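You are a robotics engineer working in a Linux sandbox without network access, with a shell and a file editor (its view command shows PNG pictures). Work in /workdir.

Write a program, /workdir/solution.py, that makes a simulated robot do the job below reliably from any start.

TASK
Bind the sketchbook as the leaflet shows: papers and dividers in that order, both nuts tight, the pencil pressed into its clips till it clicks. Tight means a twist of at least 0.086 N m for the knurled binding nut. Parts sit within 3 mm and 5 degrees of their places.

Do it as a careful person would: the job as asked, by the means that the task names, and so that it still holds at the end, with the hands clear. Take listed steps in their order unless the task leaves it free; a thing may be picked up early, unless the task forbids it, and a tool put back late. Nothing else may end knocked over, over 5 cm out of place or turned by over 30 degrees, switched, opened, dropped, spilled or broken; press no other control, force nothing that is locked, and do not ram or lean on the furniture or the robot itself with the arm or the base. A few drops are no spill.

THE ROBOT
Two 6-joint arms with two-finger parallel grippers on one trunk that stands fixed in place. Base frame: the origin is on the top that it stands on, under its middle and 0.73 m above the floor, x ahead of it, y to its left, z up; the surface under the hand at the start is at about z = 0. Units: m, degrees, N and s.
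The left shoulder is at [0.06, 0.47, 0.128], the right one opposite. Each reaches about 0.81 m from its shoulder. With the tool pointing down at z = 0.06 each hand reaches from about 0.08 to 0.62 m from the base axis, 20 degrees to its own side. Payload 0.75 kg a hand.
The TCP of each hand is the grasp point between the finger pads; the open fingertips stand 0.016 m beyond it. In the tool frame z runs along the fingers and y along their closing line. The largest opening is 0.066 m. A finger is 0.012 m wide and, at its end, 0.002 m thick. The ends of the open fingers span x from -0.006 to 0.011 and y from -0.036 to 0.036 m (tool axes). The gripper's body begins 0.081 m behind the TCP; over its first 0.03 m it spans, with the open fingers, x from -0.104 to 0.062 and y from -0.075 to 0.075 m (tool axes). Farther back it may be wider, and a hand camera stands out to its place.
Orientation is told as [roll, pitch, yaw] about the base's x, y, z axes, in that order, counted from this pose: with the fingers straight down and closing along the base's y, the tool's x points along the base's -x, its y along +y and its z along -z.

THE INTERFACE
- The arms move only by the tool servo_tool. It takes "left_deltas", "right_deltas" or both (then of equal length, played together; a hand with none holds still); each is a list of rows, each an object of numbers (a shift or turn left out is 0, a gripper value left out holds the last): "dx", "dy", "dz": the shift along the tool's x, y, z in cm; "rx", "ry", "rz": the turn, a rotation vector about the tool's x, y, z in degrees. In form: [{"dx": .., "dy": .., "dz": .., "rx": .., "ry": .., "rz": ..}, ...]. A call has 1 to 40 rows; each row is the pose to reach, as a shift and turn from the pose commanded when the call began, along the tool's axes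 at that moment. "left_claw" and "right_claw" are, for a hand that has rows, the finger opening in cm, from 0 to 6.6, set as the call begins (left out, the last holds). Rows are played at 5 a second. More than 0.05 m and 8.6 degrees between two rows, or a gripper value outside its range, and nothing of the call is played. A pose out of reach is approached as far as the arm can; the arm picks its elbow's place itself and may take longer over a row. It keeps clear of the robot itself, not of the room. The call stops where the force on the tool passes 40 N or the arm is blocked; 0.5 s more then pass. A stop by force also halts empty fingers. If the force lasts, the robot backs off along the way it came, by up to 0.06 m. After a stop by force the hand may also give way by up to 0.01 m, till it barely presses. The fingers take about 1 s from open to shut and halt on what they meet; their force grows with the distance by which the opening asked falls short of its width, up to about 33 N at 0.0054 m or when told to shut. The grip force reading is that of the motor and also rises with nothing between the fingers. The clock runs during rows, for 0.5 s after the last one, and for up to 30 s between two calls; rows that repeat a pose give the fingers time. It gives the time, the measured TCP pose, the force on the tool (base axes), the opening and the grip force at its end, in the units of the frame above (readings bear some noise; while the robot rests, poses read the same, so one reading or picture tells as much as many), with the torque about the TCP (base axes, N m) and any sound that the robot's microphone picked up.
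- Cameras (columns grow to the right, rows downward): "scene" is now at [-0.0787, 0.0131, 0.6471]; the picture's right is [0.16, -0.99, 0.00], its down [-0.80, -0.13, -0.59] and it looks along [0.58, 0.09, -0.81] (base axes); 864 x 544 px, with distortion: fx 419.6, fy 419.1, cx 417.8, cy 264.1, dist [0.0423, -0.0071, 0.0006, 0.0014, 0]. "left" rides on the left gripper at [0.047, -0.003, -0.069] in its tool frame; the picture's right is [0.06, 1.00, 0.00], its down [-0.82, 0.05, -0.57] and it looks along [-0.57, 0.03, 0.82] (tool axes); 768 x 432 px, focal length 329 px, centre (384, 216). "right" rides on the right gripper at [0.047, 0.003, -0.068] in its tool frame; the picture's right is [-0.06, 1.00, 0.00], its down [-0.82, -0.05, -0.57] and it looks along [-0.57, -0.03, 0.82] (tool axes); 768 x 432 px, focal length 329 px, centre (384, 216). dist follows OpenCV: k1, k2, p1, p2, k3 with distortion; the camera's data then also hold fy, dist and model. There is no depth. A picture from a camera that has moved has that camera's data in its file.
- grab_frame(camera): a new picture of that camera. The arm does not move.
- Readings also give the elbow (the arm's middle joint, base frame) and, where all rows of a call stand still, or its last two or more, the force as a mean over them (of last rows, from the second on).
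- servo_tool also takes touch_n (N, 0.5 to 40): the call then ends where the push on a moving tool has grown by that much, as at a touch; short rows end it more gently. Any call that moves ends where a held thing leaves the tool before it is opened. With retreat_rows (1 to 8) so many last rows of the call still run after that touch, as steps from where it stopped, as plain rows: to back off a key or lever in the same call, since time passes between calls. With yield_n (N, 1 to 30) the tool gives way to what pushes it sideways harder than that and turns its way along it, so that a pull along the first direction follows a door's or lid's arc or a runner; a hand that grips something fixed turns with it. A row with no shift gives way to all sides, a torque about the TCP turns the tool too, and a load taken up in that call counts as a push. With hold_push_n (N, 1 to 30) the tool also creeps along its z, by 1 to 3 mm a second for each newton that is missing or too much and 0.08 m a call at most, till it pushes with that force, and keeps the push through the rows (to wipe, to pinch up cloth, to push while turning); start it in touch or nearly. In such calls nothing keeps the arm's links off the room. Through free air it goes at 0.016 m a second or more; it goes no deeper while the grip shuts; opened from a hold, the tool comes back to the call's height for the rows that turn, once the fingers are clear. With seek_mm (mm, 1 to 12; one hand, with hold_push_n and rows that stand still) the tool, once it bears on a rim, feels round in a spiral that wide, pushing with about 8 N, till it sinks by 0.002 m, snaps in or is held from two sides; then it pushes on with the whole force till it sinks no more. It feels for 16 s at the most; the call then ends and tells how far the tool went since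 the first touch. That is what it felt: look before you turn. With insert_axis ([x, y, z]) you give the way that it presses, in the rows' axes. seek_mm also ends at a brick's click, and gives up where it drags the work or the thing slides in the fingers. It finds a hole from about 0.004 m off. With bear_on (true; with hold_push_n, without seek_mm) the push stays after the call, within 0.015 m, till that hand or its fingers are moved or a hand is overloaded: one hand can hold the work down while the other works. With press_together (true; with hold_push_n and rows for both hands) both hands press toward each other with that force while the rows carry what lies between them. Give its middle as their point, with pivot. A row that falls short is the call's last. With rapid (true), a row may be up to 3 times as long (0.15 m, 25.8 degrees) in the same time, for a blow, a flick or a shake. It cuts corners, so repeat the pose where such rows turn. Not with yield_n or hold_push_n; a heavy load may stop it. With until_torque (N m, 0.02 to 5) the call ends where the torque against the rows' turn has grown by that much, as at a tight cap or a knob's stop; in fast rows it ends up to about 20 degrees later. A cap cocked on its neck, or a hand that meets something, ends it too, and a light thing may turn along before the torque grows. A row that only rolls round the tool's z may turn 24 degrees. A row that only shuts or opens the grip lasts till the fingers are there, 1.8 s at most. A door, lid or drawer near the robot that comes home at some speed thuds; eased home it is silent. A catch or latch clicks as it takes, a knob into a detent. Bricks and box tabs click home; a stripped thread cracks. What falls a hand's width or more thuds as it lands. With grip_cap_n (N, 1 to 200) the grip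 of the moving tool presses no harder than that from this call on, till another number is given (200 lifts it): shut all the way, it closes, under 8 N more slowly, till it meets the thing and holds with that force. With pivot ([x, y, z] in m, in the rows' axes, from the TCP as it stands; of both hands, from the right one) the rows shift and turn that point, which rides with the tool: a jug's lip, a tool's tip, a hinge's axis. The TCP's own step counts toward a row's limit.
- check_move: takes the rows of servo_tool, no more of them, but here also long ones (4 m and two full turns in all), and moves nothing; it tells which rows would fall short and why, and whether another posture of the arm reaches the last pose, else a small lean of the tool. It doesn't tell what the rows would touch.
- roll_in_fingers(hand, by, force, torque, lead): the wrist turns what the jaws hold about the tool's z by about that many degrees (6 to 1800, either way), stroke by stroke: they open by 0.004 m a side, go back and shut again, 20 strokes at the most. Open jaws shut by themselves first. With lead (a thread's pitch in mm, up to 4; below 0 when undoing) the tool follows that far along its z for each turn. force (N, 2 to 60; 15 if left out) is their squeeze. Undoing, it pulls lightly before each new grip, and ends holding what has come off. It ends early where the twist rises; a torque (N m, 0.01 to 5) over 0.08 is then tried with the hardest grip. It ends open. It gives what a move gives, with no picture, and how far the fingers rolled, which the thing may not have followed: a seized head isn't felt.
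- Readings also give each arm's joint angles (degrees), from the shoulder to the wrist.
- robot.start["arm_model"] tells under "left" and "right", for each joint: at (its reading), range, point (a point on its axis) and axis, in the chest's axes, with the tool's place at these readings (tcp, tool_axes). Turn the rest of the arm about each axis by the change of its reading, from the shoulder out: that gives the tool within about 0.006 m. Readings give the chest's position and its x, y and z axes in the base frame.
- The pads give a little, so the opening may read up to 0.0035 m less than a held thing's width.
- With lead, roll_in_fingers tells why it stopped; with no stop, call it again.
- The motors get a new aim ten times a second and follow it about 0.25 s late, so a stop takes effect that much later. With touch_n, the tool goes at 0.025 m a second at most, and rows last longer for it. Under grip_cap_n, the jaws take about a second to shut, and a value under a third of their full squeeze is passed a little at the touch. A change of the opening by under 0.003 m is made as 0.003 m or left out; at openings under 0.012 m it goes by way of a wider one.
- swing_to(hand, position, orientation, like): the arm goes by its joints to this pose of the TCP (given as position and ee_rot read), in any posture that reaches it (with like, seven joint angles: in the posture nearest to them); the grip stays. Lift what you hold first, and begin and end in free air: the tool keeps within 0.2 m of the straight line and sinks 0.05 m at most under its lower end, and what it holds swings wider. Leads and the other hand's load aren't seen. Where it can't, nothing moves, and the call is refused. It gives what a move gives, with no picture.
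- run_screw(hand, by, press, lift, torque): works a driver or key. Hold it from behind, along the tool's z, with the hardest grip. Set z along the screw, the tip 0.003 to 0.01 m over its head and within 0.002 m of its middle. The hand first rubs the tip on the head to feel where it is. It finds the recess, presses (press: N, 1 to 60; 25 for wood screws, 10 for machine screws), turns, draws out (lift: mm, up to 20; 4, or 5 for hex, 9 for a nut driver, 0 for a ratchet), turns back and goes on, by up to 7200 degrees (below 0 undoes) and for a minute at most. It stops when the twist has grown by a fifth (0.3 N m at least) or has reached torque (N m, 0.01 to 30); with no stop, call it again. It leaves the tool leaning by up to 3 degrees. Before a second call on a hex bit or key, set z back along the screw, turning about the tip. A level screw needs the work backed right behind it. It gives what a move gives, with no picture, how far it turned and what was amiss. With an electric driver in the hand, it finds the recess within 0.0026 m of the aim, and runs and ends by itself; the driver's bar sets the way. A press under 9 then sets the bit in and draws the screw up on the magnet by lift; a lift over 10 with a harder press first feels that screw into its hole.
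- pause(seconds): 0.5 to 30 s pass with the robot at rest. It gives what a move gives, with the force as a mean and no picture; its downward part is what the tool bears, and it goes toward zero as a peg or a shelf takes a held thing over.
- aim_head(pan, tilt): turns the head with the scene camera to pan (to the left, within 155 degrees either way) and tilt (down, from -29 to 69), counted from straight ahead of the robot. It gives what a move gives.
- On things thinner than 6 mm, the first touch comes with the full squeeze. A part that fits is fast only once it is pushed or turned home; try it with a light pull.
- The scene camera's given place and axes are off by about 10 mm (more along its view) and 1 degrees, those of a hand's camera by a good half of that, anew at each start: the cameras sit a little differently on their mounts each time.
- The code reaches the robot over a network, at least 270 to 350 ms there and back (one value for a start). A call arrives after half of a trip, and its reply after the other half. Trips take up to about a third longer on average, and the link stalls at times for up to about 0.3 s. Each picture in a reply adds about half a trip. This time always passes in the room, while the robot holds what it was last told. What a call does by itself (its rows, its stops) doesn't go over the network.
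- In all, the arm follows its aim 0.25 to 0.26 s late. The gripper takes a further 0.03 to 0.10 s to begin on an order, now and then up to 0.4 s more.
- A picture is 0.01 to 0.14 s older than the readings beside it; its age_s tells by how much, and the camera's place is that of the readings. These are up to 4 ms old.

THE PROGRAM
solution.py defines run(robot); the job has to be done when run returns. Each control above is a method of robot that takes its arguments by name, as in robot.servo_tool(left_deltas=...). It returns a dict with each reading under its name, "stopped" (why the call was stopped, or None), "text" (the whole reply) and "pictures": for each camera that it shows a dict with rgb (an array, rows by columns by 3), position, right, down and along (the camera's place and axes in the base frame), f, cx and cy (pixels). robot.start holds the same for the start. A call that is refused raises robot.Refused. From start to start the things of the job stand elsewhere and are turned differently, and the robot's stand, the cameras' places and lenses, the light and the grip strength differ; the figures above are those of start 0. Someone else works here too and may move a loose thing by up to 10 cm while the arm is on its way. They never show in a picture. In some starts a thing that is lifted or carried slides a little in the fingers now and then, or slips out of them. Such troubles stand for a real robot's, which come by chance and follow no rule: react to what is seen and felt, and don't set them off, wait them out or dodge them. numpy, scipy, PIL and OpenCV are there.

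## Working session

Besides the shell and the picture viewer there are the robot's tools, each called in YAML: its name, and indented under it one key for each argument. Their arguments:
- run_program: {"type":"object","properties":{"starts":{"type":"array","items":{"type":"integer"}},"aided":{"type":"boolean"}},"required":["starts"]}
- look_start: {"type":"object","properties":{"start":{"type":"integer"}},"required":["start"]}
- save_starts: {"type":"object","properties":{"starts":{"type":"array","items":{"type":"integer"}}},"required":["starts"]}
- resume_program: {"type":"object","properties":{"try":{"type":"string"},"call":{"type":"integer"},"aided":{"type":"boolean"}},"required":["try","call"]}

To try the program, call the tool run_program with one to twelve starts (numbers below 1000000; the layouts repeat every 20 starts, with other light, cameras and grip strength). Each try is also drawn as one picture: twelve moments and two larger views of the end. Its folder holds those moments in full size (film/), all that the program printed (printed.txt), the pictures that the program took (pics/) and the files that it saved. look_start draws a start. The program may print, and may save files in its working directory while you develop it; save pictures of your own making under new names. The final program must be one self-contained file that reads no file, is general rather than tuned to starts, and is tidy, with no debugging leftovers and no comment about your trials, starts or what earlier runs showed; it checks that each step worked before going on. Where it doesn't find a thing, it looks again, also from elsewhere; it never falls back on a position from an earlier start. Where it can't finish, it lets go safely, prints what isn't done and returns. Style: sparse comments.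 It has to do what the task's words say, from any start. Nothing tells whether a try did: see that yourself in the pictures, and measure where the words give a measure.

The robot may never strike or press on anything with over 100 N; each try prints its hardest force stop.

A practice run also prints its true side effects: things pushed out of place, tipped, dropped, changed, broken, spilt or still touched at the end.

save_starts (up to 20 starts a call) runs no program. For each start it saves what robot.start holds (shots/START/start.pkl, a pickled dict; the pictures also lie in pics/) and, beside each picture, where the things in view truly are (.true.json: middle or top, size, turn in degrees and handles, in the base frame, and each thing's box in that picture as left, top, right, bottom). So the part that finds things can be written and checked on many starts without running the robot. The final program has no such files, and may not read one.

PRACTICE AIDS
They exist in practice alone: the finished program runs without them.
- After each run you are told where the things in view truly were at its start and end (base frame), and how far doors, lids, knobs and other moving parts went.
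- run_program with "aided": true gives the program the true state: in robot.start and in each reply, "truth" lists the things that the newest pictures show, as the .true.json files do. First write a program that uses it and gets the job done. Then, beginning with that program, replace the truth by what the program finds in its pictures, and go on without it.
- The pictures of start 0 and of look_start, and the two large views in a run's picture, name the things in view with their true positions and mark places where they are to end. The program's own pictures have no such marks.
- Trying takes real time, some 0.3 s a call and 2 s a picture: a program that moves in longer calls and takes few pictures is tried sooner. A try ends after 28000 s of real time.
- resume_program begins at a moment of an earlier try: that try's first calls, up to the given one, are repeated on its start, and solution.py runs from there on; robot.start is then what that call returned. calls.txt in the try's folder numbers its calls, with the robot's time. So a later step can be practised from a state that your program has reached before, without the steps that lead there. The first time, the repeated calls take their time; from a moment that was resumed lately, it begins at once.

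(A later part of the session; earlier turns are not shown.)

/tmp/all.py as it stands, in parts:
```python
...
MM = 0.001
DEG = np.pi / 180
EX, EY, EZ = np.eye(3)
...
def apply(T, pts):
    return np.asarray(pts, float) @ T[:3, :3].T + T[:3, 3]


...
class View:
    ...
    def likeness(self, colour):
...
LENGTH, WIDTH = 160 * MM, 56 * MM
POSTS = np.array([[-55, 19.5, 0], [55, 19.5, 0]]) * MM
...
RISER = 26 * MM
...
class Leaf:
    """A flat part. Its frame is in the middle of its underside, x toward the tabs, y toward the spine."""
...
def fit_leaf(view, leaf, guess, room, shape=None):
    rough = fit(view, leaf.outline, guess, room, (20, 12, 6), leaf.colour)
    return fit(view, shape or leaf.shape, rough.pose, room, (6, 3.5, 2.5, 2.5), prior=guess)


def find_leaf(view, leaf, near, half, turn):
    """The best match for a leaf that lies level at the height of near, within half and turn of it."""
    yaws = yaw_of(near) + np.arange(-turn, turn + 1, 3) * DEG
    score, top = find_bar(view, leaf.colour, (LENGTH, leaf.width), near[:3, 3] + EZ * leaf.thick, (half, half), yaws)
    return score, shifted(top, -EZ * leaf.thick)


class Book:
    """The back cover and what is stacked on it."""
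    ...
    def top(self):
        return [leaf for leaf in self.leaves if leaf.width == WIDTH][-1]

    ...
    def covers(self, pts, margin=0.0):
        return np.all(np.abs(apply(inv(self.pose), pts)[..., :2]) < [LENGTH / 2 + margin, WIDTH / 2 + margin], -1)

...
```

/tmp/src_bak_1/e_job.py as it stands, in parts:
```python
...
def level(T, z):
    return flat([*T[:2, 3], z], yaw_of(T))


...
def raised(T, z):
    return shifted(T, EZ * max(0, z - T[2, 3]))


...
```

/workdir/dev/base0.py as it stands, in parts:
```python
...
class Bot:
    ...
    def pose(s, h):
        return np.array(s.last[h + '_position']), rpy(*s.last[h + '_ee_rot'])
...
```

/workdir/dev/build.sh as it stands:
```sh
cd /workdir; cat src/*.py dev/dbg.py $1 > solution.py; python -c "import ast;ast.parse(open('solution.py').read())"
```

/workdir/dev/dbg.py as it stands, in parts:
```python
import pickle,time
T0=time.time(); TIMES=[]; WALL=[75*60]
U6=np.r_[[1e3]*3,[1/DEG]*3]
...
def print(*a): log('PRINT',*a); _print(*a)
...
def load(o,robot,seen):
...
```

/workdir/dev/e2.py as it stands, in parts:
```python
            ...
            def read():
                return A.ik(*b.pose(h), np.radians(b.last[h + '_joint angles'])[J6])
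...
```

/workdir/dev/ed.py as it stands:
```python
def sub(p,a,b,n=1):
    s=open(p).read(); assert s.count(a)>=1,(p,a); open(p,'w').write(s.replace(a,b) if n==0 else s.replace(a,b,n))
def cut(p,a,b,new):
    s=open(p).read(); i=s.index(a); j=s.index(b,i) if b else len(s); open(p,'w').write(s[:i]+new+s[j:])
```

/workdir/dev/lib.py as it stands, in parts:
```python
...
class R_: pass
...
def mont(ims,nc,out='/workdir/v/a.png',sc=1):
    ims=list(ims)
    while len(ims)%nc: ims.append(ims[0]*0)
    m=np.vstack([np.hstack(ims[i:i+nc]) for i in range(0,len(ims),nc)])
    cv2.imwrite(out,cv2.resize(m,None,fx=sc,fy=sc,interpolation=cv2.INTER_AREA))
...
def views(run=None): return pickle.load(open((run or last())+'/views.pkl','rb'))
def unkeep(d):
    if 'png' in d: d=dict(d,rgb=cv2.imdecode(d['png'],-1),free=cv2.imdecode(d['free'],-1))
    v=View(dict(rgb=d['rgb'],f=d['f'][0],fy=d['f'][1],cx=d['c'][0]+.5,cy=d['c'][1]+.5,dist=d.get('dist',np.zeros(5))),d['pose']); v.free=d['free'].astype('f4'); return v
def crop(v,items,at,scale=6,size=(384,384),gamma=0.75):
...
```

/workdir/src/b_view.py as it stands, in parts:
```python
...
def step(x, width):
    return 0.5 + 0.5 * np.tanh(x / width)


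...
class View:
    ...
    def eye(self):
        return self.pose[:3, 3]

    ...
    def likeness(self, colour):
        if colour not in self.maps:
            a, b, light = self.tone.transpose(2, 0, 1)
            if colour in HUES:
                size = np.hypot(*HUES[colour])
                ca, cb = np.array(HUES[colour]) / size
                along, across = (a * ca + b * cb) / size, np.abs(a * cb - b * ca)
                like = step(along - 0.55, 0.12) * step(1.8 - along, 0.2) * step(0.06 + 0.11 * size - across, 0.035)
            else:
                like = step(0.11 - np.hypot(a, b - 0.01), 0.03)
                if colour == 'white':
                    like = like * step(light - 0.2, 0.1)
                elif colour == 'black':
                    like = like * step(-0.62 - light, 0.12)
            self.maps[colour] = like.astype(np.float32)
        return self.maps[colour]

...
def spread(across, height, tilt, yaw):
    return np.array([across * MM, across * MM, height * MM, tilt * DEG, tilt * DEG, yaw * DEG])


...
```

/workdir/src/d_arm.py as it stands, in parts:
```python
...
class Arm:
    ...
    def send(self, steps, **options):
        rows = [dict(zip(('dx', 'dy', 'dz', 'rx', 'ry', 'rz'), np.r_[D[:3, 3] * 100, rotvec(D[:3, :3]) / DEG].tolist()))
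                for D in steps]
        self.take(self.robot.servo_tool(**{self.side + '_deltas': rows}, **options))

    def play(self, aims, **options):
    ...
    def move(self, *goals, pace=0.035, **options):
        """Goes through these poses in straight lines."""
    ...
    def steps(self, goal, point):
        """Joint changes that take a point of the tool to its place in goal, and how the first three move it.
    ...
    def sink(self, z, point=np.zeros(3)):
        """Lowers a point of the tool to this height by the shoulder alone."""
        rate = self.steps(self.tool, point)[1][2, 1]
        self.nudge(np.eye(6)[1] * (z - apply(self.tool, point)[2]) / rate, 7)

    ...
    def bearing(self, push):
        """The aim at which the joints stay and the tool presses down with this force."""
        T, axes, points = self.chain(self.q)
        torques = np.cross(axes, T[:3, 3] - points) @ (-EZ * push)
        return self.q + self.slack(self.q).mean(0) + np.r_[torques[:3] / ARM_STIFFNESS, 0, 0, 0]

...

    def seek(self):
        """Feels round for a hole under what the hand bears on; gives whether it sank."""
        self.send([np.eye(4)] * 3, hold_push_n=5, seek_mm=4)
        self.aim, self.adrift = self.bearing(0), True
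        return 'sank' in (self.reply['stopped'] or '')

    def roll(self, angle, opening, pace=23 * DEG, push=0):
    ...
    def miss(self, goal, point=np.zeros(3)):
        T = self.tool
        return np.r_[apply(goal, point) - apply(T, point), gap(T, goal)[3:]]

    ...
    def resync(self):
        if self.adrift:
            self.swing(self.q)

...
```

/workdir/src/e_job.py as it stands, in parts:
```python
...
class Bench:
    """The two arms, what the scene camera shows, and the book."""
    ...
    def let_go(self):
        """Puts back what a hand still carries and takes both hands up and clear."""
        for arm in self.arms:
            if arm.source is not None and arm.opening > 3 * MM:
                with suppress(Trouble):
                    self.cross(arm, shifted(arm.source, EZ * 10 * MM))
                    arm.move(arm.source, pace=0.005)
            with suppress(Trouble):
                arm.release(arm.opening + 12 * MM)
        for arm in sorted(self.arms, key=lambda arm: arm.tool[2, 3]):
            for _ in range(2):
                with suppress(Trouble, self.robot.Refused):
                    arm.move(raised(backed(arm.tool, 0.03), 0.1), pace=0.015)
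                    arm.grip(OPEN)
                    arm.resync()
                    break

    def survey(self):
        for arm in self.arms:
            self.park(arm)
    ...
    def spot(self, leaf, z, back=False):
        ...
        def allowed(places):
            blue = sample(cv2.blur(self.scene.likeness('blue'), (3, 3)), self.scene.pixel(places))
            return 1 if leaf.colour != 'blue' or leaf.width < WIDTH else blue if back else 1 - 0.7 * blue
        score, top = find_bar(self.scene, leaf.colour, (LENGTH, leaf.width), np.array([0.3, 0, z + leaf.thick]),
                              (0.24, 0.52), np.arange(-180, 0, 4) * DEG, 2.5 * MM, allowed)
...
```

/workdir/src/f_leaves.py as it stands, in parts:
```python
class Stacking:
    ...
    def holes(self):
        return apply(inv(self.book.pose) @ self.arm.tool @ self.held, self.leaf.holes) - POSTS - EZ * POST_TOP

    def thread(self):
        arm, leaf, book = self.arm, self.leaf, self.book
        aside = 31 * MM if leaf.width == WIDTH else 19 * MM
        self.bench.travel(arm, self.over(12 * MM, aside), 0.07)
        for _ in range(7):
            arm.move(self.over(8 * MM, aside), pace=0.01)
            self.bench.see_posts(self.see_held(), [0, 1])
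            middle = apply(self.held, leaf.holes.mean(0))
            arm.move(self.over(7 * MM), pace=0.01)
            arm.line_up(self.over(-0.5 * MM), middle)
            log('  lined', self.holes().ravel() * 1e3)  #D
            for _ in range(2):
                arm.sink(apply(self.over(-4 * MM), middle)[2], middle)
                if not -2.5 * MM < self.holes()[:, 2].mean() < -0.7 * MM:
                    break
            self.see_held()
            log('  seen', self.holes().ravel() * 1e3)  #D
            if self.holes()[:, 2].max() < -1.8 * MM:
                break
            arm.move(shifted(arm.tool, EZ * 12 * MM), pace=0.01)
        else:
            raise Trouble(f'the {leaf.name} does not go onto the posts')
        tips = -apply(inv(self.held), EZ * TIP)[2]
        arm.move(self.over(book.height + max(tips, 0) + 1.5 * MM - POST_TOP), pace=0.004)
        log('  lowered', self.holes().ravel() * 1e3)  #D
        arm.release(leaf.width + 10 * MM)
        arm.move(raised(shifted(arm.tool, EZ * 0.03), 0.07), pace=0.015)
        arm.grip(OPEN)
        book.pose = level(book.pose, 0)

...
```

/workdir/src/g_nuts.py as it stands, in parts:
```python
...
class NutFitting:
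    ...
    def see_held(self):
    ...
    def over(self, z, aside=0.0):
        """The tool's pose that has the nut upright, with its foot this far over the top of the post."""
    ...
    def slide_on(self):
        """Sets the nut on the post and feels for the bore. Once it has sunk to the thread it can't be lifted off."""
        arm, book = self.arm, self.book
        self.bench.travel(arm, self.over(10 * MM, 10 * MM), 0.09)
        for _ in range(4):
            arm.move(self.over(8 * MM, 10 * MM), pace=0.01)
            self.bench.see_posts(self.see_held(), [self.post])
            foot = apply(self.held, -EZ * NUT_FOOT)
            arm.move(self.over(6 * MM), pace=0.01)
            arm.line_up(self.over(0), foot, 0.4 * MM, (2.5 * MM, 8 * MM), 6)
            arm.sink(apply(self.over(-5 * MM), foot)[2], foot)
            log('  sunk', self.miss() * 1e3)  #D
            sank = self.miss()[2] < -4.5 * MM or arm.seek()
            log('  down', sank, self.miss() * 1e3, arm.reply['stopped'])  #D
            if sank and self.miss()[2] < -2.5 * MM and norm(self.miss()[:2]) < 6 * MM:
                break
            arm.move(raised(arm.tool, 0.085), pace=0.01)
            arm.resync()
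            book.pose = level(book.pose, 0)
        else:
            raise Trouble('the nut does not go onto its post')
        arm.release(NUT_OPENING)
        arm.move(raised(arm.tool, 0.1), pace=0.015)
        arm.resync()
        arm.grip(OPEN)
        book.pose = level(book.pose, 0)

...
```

View /workdir/v/a.png

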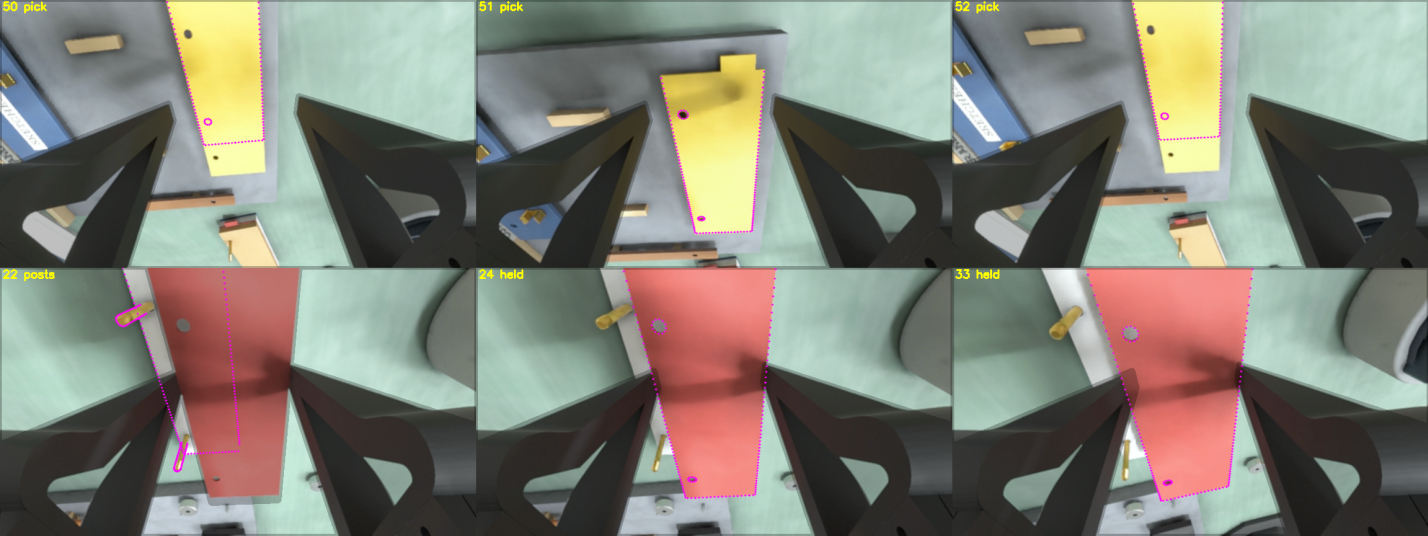

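```bash
cd /workdir && cat > dev/t20.py <<'EOF'
exec(open('/workdir/dev/lib.py').read())
S=views('/workdir/runs/039_start11')
v=unkeep(S[50])
for y in range(10,285,25): print(y,v.rgb[y,385],v.tone[y,385],v.likeness('yellow')[y,385])
v=unkeep(S[51]); print(v.rgb[420,470],v.tone[420,470])
ims=[]
b=Book(); b.leaves.append(Leaf('w','white',8*MM,0))
for k in (22,34,41,16):
    d=S[k]; v=unkeep(d)
    for p in POSTS:
        ims.append(crop(v,[(b.posts,d['T'])],apply(d['T'],p+EZ*0.042),5,(360,360)))
mont(ims,4)
EOF
python dev/t20.py
for r in runs/02[89]* runs/039*; do echo $r; awk '/ seen /{s=$0} /  lies /{l=$0} /MARK stacking/{print substr(s,index(s,"[")), substr(l,index(l,"] [")+2), $7,$8}' $r/log.txt; done
```

```text
10 [253. 249. 131.] [ 0.03 -0.64  0.11] 0.6056222
35 [252. 245. 122.] [ 0.04 -0.7   0.08] 0.78101116
60 [252. 235. 102.] [ 0.08 -0.83  0.01] 0.96244234
85 [247. 224.  85.] [ 0.11 -0.96 -0.07] 0.9945911
110 [244. 220.  78.] [ 0.11 -1.01 -0.1 ] 0.99728435
135 [244. 217.  77.] [ 0.12 -1.01 -0.11] 0.99733657
160 [249. 230.  97.] [ 0.09 -0.86 -0.01] 0.9767089
185 [252. 246. 117.] [ 0.04 -0.74  0.07] 0.8624306
210 [250. 253. 138.] [ 0.   -0.61  0.13] 0.46751183
235 [252. 255. 152.] [ 0.   -0.52  0.17] 0.1919128
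260 [250. 254. 153.] [-0.   -0.52  0.17] 0.1817696
[171. 211. 193.] [-0.19 -0.11  0.11]
runs/028_start1
[-1.39 -0.88 -5.55 -1.40 -0.72 -6.90] [0.26 0.58 1.49 1.03 0.56 1.42] [-0.24 0.59 0.00 0.00 0.00 -0.26] block call
[0.30 -0.17 -5.48 0.29 -0.07 -4.31] [0.82 0.24 1.27 0.62 0.24 1.57] [0.49 -1.01 0.00 0.00 0.00 0.00] divider call
[-0.85 -0.43 -4.07 -0.85 -0.52 -4.77] [-0.73 1.19 1.27 -0.43 1.18 1.21] [-0.26 -0.58 0.00 0.00 0.00 0.26] block call
[0.24 0.25 -2.94 0.24 0.01 -2.63] [0.07 0.89 1.21 -1.62 0.90 1.54] [1.48 -2.19 0.00 0.00 0.00 0.52] divider call
[-0.91 -0.27 -4.97 -0.94 0.19 -7.83] [-0.87 0.71 1.24 -0.30 0.70 1.20] [0.73 -0.93 0.00 0.00 0.00 -0.26] block call
[0.70 -0.66 -5.98 0.69 -0.26 -5.01] [0.52 0.66 0.44 0.70 0.67 1.79] [-0.27 -1.91 0.00 0.00 0.00 -0.26] cover call
[-1.28 -0.64 -6.60 -1.31 -0.65 -4.31] [0.57 2.11 -1.64 1.49 2.11 -3.26] [0.23 -1.42 0.00 0.00 0.00 -0.26] strip call
runs/028_start2
[-0.69 -0.46 -4.50 -0.69 -0.78 -5.32] [-0.39 1.46 1.49 0.07 1.46 1.00] [0.25 -0.41 0.00 0.00 0.00 -0.26] block call
[0.48 0.30 -10.0 0.20 0.11 -2.16] [0.14 0.43 0.74 -0.34 0.43 1.17] [0.25 -0.09 0.00 0.00 0.00 0.26] divider call
[-0.24 0.25 -2.76 -0.30 0.22 -6.32] [-0.36 1.42 1.71 0.43 1.42 1.33] [0.25 -0.41 0.00 0.00 0.00 -0.26] block call
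[0.42 -0.57 -6.16 0.40 -0.83 -3.77] [-1.54 -1.43 1.44 -1.50 -1.43 1.08] [-0.48 -6.68 0.00 0.00 0.00 0.52] divider call
runs/029_start1
runs/039_start11
[-0.17 0.19 -2.51 -0.17 -0.16 -2.87] [-0.99 0.24 1.22 -0.99 0.83 0.81] white block
[0.54 -0.34 -8.56 0.53 -0.57 -6.93] [1.20 0.67 1.04 1.20 0.54 1.21] red divider
[-0.13 0.12 -2.49 -0.18 -0.57 -5.73] [-0.81 0.72 1.16 -0.81 0.84 0.70] brown block
runs/039_start6
[-0.56 -0.32 -3.11 -0.56 -0.14 -3.88] [0.03 0.52 1.36 0.03 0.29 0.66] white block
[0.41 0.27 -3.61 0.41 -0.24 -3.27] [0.91 -0.05 0.68 0.91 -0.26 1.25] red divider
[-0.78 -0.02 -4.40 -0.78 0.28 -5.50] [-0.94 -0.35 1.13 -0.94 0.31 0.33] brown block
[0.37 -0.23 -7.72 0.33 -0.26 -4.65] [0.97 -1.23 0.55 0.97 -1.26 0.96] yellow divider
[1.36 0.15 -2.88 1.35 -0.25 -3.54] [-1.73 -0.27 0.96 -1.73 0.01 0.19] black block
[0.48 -0.21 -6.49 0.47 -0.47 -5.08] [0.83 0.48 0.27 0.83 -0.21 0.32] front cover
[-2.67 0.49 -2.21 -2.68 0.59 -4.01] [1.83 0.69 -0.62 1.82 -0.17 -1.80] spine strip
```

View /workdir/v/a.png

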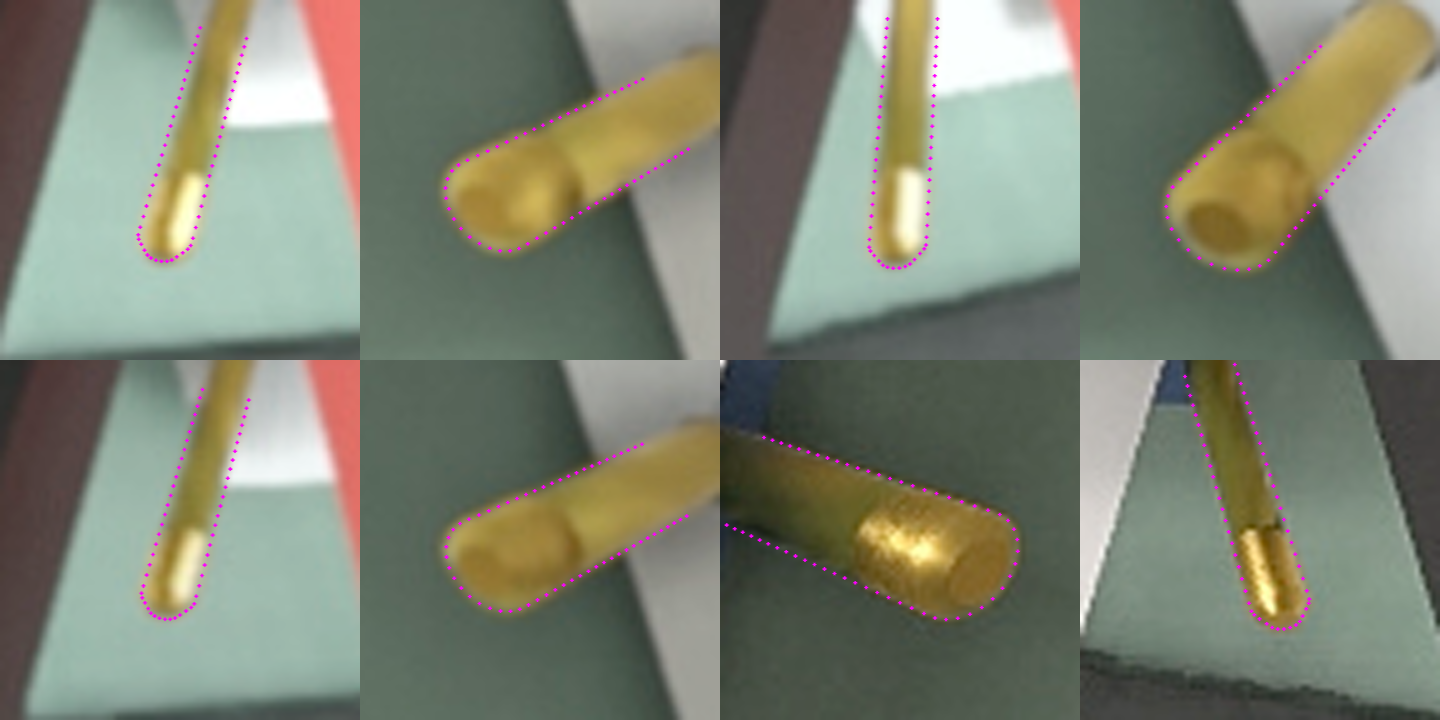

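```bash
cd /workdir && python - <<'EOF'
exec(open('dev/ed.py').read())
sub('src/b_view.py',"""                like = step(along - 0.55, 0.12) * step(1.8 - along, 0.2) * step(0.06 + 0.11 * size - across, 0.035)
""","""                glare = step(cv2.blur(self.rgb.max(2), (3, 3)) - 244, 4)
                like = step(along * (1 + glare) - 0.55, 0.12) * step(1.8 - along, 0.2) * step(0.06 + 0.11 * size - across, 0.035)
""")
sub('src/d_arm.py',"""    def seek(self):
        \"\"\"Feels round for a hole under what the hand bears on; gives whether it sank.\"\"\"
        self.send([np.eye(4)] * 3, hold_push_n=5, seek_mm=4)
        self.aim, self.adrift = self.bearing(0), True
        return 'sank' in (self.reply['stopped'] or '')
""","""    def wiggle(self):
        \"\"\"Rocks the wrist round, so that the rim of a hole that sticks on the cone of a post slides down it.\"\"\"
        round_trip = [np.r_[0, 0, 0, np.cos(t), np.sin(t), 0] * 1.3 * DEG for t in np.arange(9) * np.pi / 4]
        self.play([self.aim + change for change in round_trip] + [self.aim])

    def seek(self):
        \"\"\"Feels round for a hole under what the hand bears on.\"\"\"
        self.send([np.eye(4)] * 3, hold_push_n=5, seek_mm=4)
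        self.aim, self.adrift = self.bearing(0), True
""")
sub('src/f_leaves.py',"""            for _ in range(2):
                arm.sink(apply(self.over(-4 * MM), middle)[2], middle)
                if not -2.5 * MM < self.holes()[:, 2].mean() < -0.7 * MM:
                    break
            self.see_held()
            log('  seen', self.holes().ravel() * 1e3)  #D
            if self.holes()[:, 2].max() < -1.8 * MM:
                break
""","""            if self.goes_on(middle):
                break
""")
sub('src/f_leaves.py',"""    def thread(self):
""","""    def goes_on(self, middle):
        arm = self.arm
        arm.sink(apply(self.over(-4 * MM), middle)[2], middle)
        for last in (False, True):
            if -2.5 * MM < self.holes()[:, 2].mean() < -0.7 * MM:
                arm.sink(apply(self.over(-4 * MM), middle)[2], middle)
            self.see_held()
            log('  seen', self.holes().ravel() * 1e3)  #D
            if self.holes()[:, 2].max() < -1.8 * MM:
                return True
            if not last:
                arm.wiggle()
        return False

    def thread(self):
""")
cut('src/g_nuts.py',"            arm.sink(apply(self.over(-5 * MM), foot)[2], foot)\n","            arm.resync()\n            book.pose = level(book.pose, 0)\n        else:","""            source, arm.source = arm.source, None
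            arm.sink(apply(self.over(-5.5 * MM), foot)[2], foot)
            log('  sunk', self.miss() * 1e3)  #D
            if self.miss()[2] > -4.5 * MM:
                arm.wiggle()
                log('  wiggled', self.miss() * 1e3)  #D
            if self.miss()[2] > -3 * MM:
                arm.seek()
                log('  sought', self.miss() * 1e3, arm.reply['stopped'])  #D
            if self.miss()[2] < -3 * MM:
                break
            arm.move(raised(arm.tool, 0.085), pace=0.01)
            arm.source = source
""")
sub('src/e_job.py',"""            return 1 if leaf.colour != 'blue' or leaf.width < WIDTH else blue if back else 1 - 0.7 * blue
""","""            label = 1 if leaf.colour != 'blue' or leaf.width < WIDTH else blue if back else 1 - 0.7 * blue
            return label if leaf.name == self.book.top.name else label * (1 - 0.35 * self.book.covers(places))
""")
EOF
sed -n '/def slide_on/,/def sits/p' src/g_nuts.py; cat dev/ed.py
cat > dev/t21.py <<'EOF'
exec(open('/workdir/dev/lib.py').read())
import json
def log(*a): pass
r=R_(); r.start=pickle.load(open('/workdir/shots/0/start.pkl','rb')); j=Bench(r); L={s.leaf.name:s.leaf for _,s in steps(j)[1:8]}
for run in ('039_start11','039_start6'):
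    S=views('/workdir/runs/'+run)
    for k,d in enumerate(S):
        if d['tag']=='pick' and (run[-2:]=='11' or k<45):
            v=unkeep(d); leaf=L[d['leaf']]; sc,g=find_leaf(v,leaf,level(d['T'],RISER),0.045,9); f=fit_leaf(v,leaf,g,spread(10,8,5,4))
            print(run,k,leaf.name,'%.2f %.2f'%(sc,f.share),f.pose[:3,3]*1e3)
EOF
python dev/t21.py
```

```text
    def slide_on(self):
        """Sets the nut on the post and feels for the bore. Once it has sunk to the thread it can't be lifted off."""
        arm, book = self.arm, self.book
        self.bench.travel(arm, self.over(10 * MM, 10 * MM), 0.09)
        for _ in range(4):
            arm.move(self.over(8 * MM, 10 * MM), pace=0.01)
            self.bench.see_posts(self.see_held(), [self.post])
            foot = apply(self.held, -EZ * NUT_FOOT)
            arm.move(self.over(6 * MM), pace=0.01)
            arm.line_up(self.over(0), foot, 0.4 * MM, (2.5 * MM, 8 * MM), 6)
            source, arm.source = arm.source, None
            arm.sink(apply(self.over(-5.5 * MM), foot)[2], foot)
            log('  sunk', self.miss() * 1e3)  #D
            if self.miss()[2] > -4.5 * MM:
                arm.wiggle()
                log('  wiggled', self.miss() * 1e3)  #D
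            if self.miss()[2] > -3 * MM:
                arm.seek()
                log('  sought', self.miss() * 1e3, arm.reply['stopped'])  #D
            if self.miss()[2] < -3 * MM:
                break
            arm.move(raised(arm.tool, 0.085), pace=0.01)
            arm.source = source
            arm.resync()
            book.pose = level(book.pose, 0)
        else:
            raise Trouble('the nut does not go onto its post')
        arm.release(NUT_OPENING)
        arm.move(raised(arm.tool, 0.1), pace=0.015)
        arm.resync()
        arm.grip(OPEN)
        book.pose = level(book.pose, 0)

    def sits(self):
def sub(p,a,b,n=1):
    s=open(p).read(); assert s.count(a)>=1,(p,a); open(p,'w').write(s.replace(a,b) if n==0 else s.replace(a,b,n))
def cut(p,a,b,new):
    s=open(p).read(); i=s.index(a); j=s.index(b,i) if b else len(s); open(p,'w').write(s[:i]+new+s[j:])
039_start11 13 white block 0.94 1.00 [317.79 336.97  24.65]
039_start11 14 white block 0.75 1.00 [317.66 336.3   24.64]
039_start11 19 red divider 0.97 0.99 [ 265.31 -250.59   26.11]
039_start11 20 red divider 0.98 0.98 [ 264.92 -250.     26.22]
039_start11 38 red divider 0.97 1.00 [ 267.13 -249.47   26.18]
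039_start11 39 red divider 0.98 0.99 [ 266.69 -248.64   26.17]
039_start11 44 brown block 0.94 1.00 [404.65 341.87  24.67]
039_start11 45 brown block 0.95 1.00 [404.49 341.11  24.82]
039_start11 50 yellow divider 0.95 0.99 [ 180.93 -229.19   27.17]
039_start11 51 yellow divider 0.92 1.00 [ 178.99 -228.99   26.91]
039_start11 52 yellow divider 0.95 0.98 [ 180.56 -229.84   27.13]
039_start11 53 yellow divider 0.60 0.99 [ 178.8  -228.89   26.84]
039_start11 55 yellow divider 0.96 0.98 [ 180.75 -229.56   27.15]
039_start11 56 yellow divider 0.57 0.52 [ 159.46 -323.29   26.71]
039_start11 57 yellow divider 0.28 1.00 [ 178.47 -229.69   26.99]
039_start11 59 yellow divider 0.78 0.69 [ 169.8  -282.35   27.46]
039_start11 60 yellow divider 0.92 0.99 [ 178.96 -228.85   26.75]
039_start11 61 yellow divider 0.95 0.97 [ 180.84 -229.58   27.07]
039_start11 62 yellow divider 0.86 1.00 [ 178.85 -228.96   26.63]
039_start11 64 yellow divider 0.96 0.98 [ 180.81 -229.35   27.2 ]
039_start11 65 yellow divider 0.63 0.97 [ 178.8  -228.98   26.53]
039_start11 66 yellow divider 0.76 0.70 [ 169.82 -282.86   27.22]
039_start11 67 yellow divider 0.91 0.99 [ 179.04 -228.73   26.7 ]
039_start11 69 yellow divider 0.96 0.99 [ 180.74 -229.1    27.13]
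039_start11 70 yellow divider 0.66 0.58 [ 169.31 -275.67   27.01]
039_start11 71 yellow divider 0.89 0.98 [ 178.31 -230.29   27.02]
039_start6 13 white block 0.93 1.00 [350.66 344.5   28.6 ]
039_start6 14 white block 0.67 1.00 [351.09 343.95  28.32]
039_start6 19 red divider 0.99 1.00 [ 323.91 -277.88   26.96]
039_start6 20 red divider 0.99 1.00 [ 324.42 -277.4    27.08]
039_start6 28 brown block 0.95 1.00 [437.16 344.22  28.53]
039_start6 29 brown block 0.97 1.00 [437.88 343.74  28.39]
039_start6 34 yellow divider 0.98 1.00 [ 240.22 -300.79   27.1 ]
039_start6 35 yellow divider 0.99 1.00 [ 240.59 -300.12   27.21]
039_start6 43 black block 0.74 0.99 [263.73 344.1   28.73]
039_start6 44 black block 0.63 0.98 [263.94 343.46  28.42]
```

```bash
cd /workdir && sed -i 's/WALL=\[75\*60\]/WALL=[70*60]/' dev/dbg.py && sh dev/build.sh && python -c "
import ast;ast.parse(open('solution.py').read())"; free -g | head -2; df -h /workdir | tail -1
```

```text
               total        used        free      shared  buff/cache   available
Mem:               3           0           3           0           0           3
/dev/vda        252G  2.1G   80G   3% /
```

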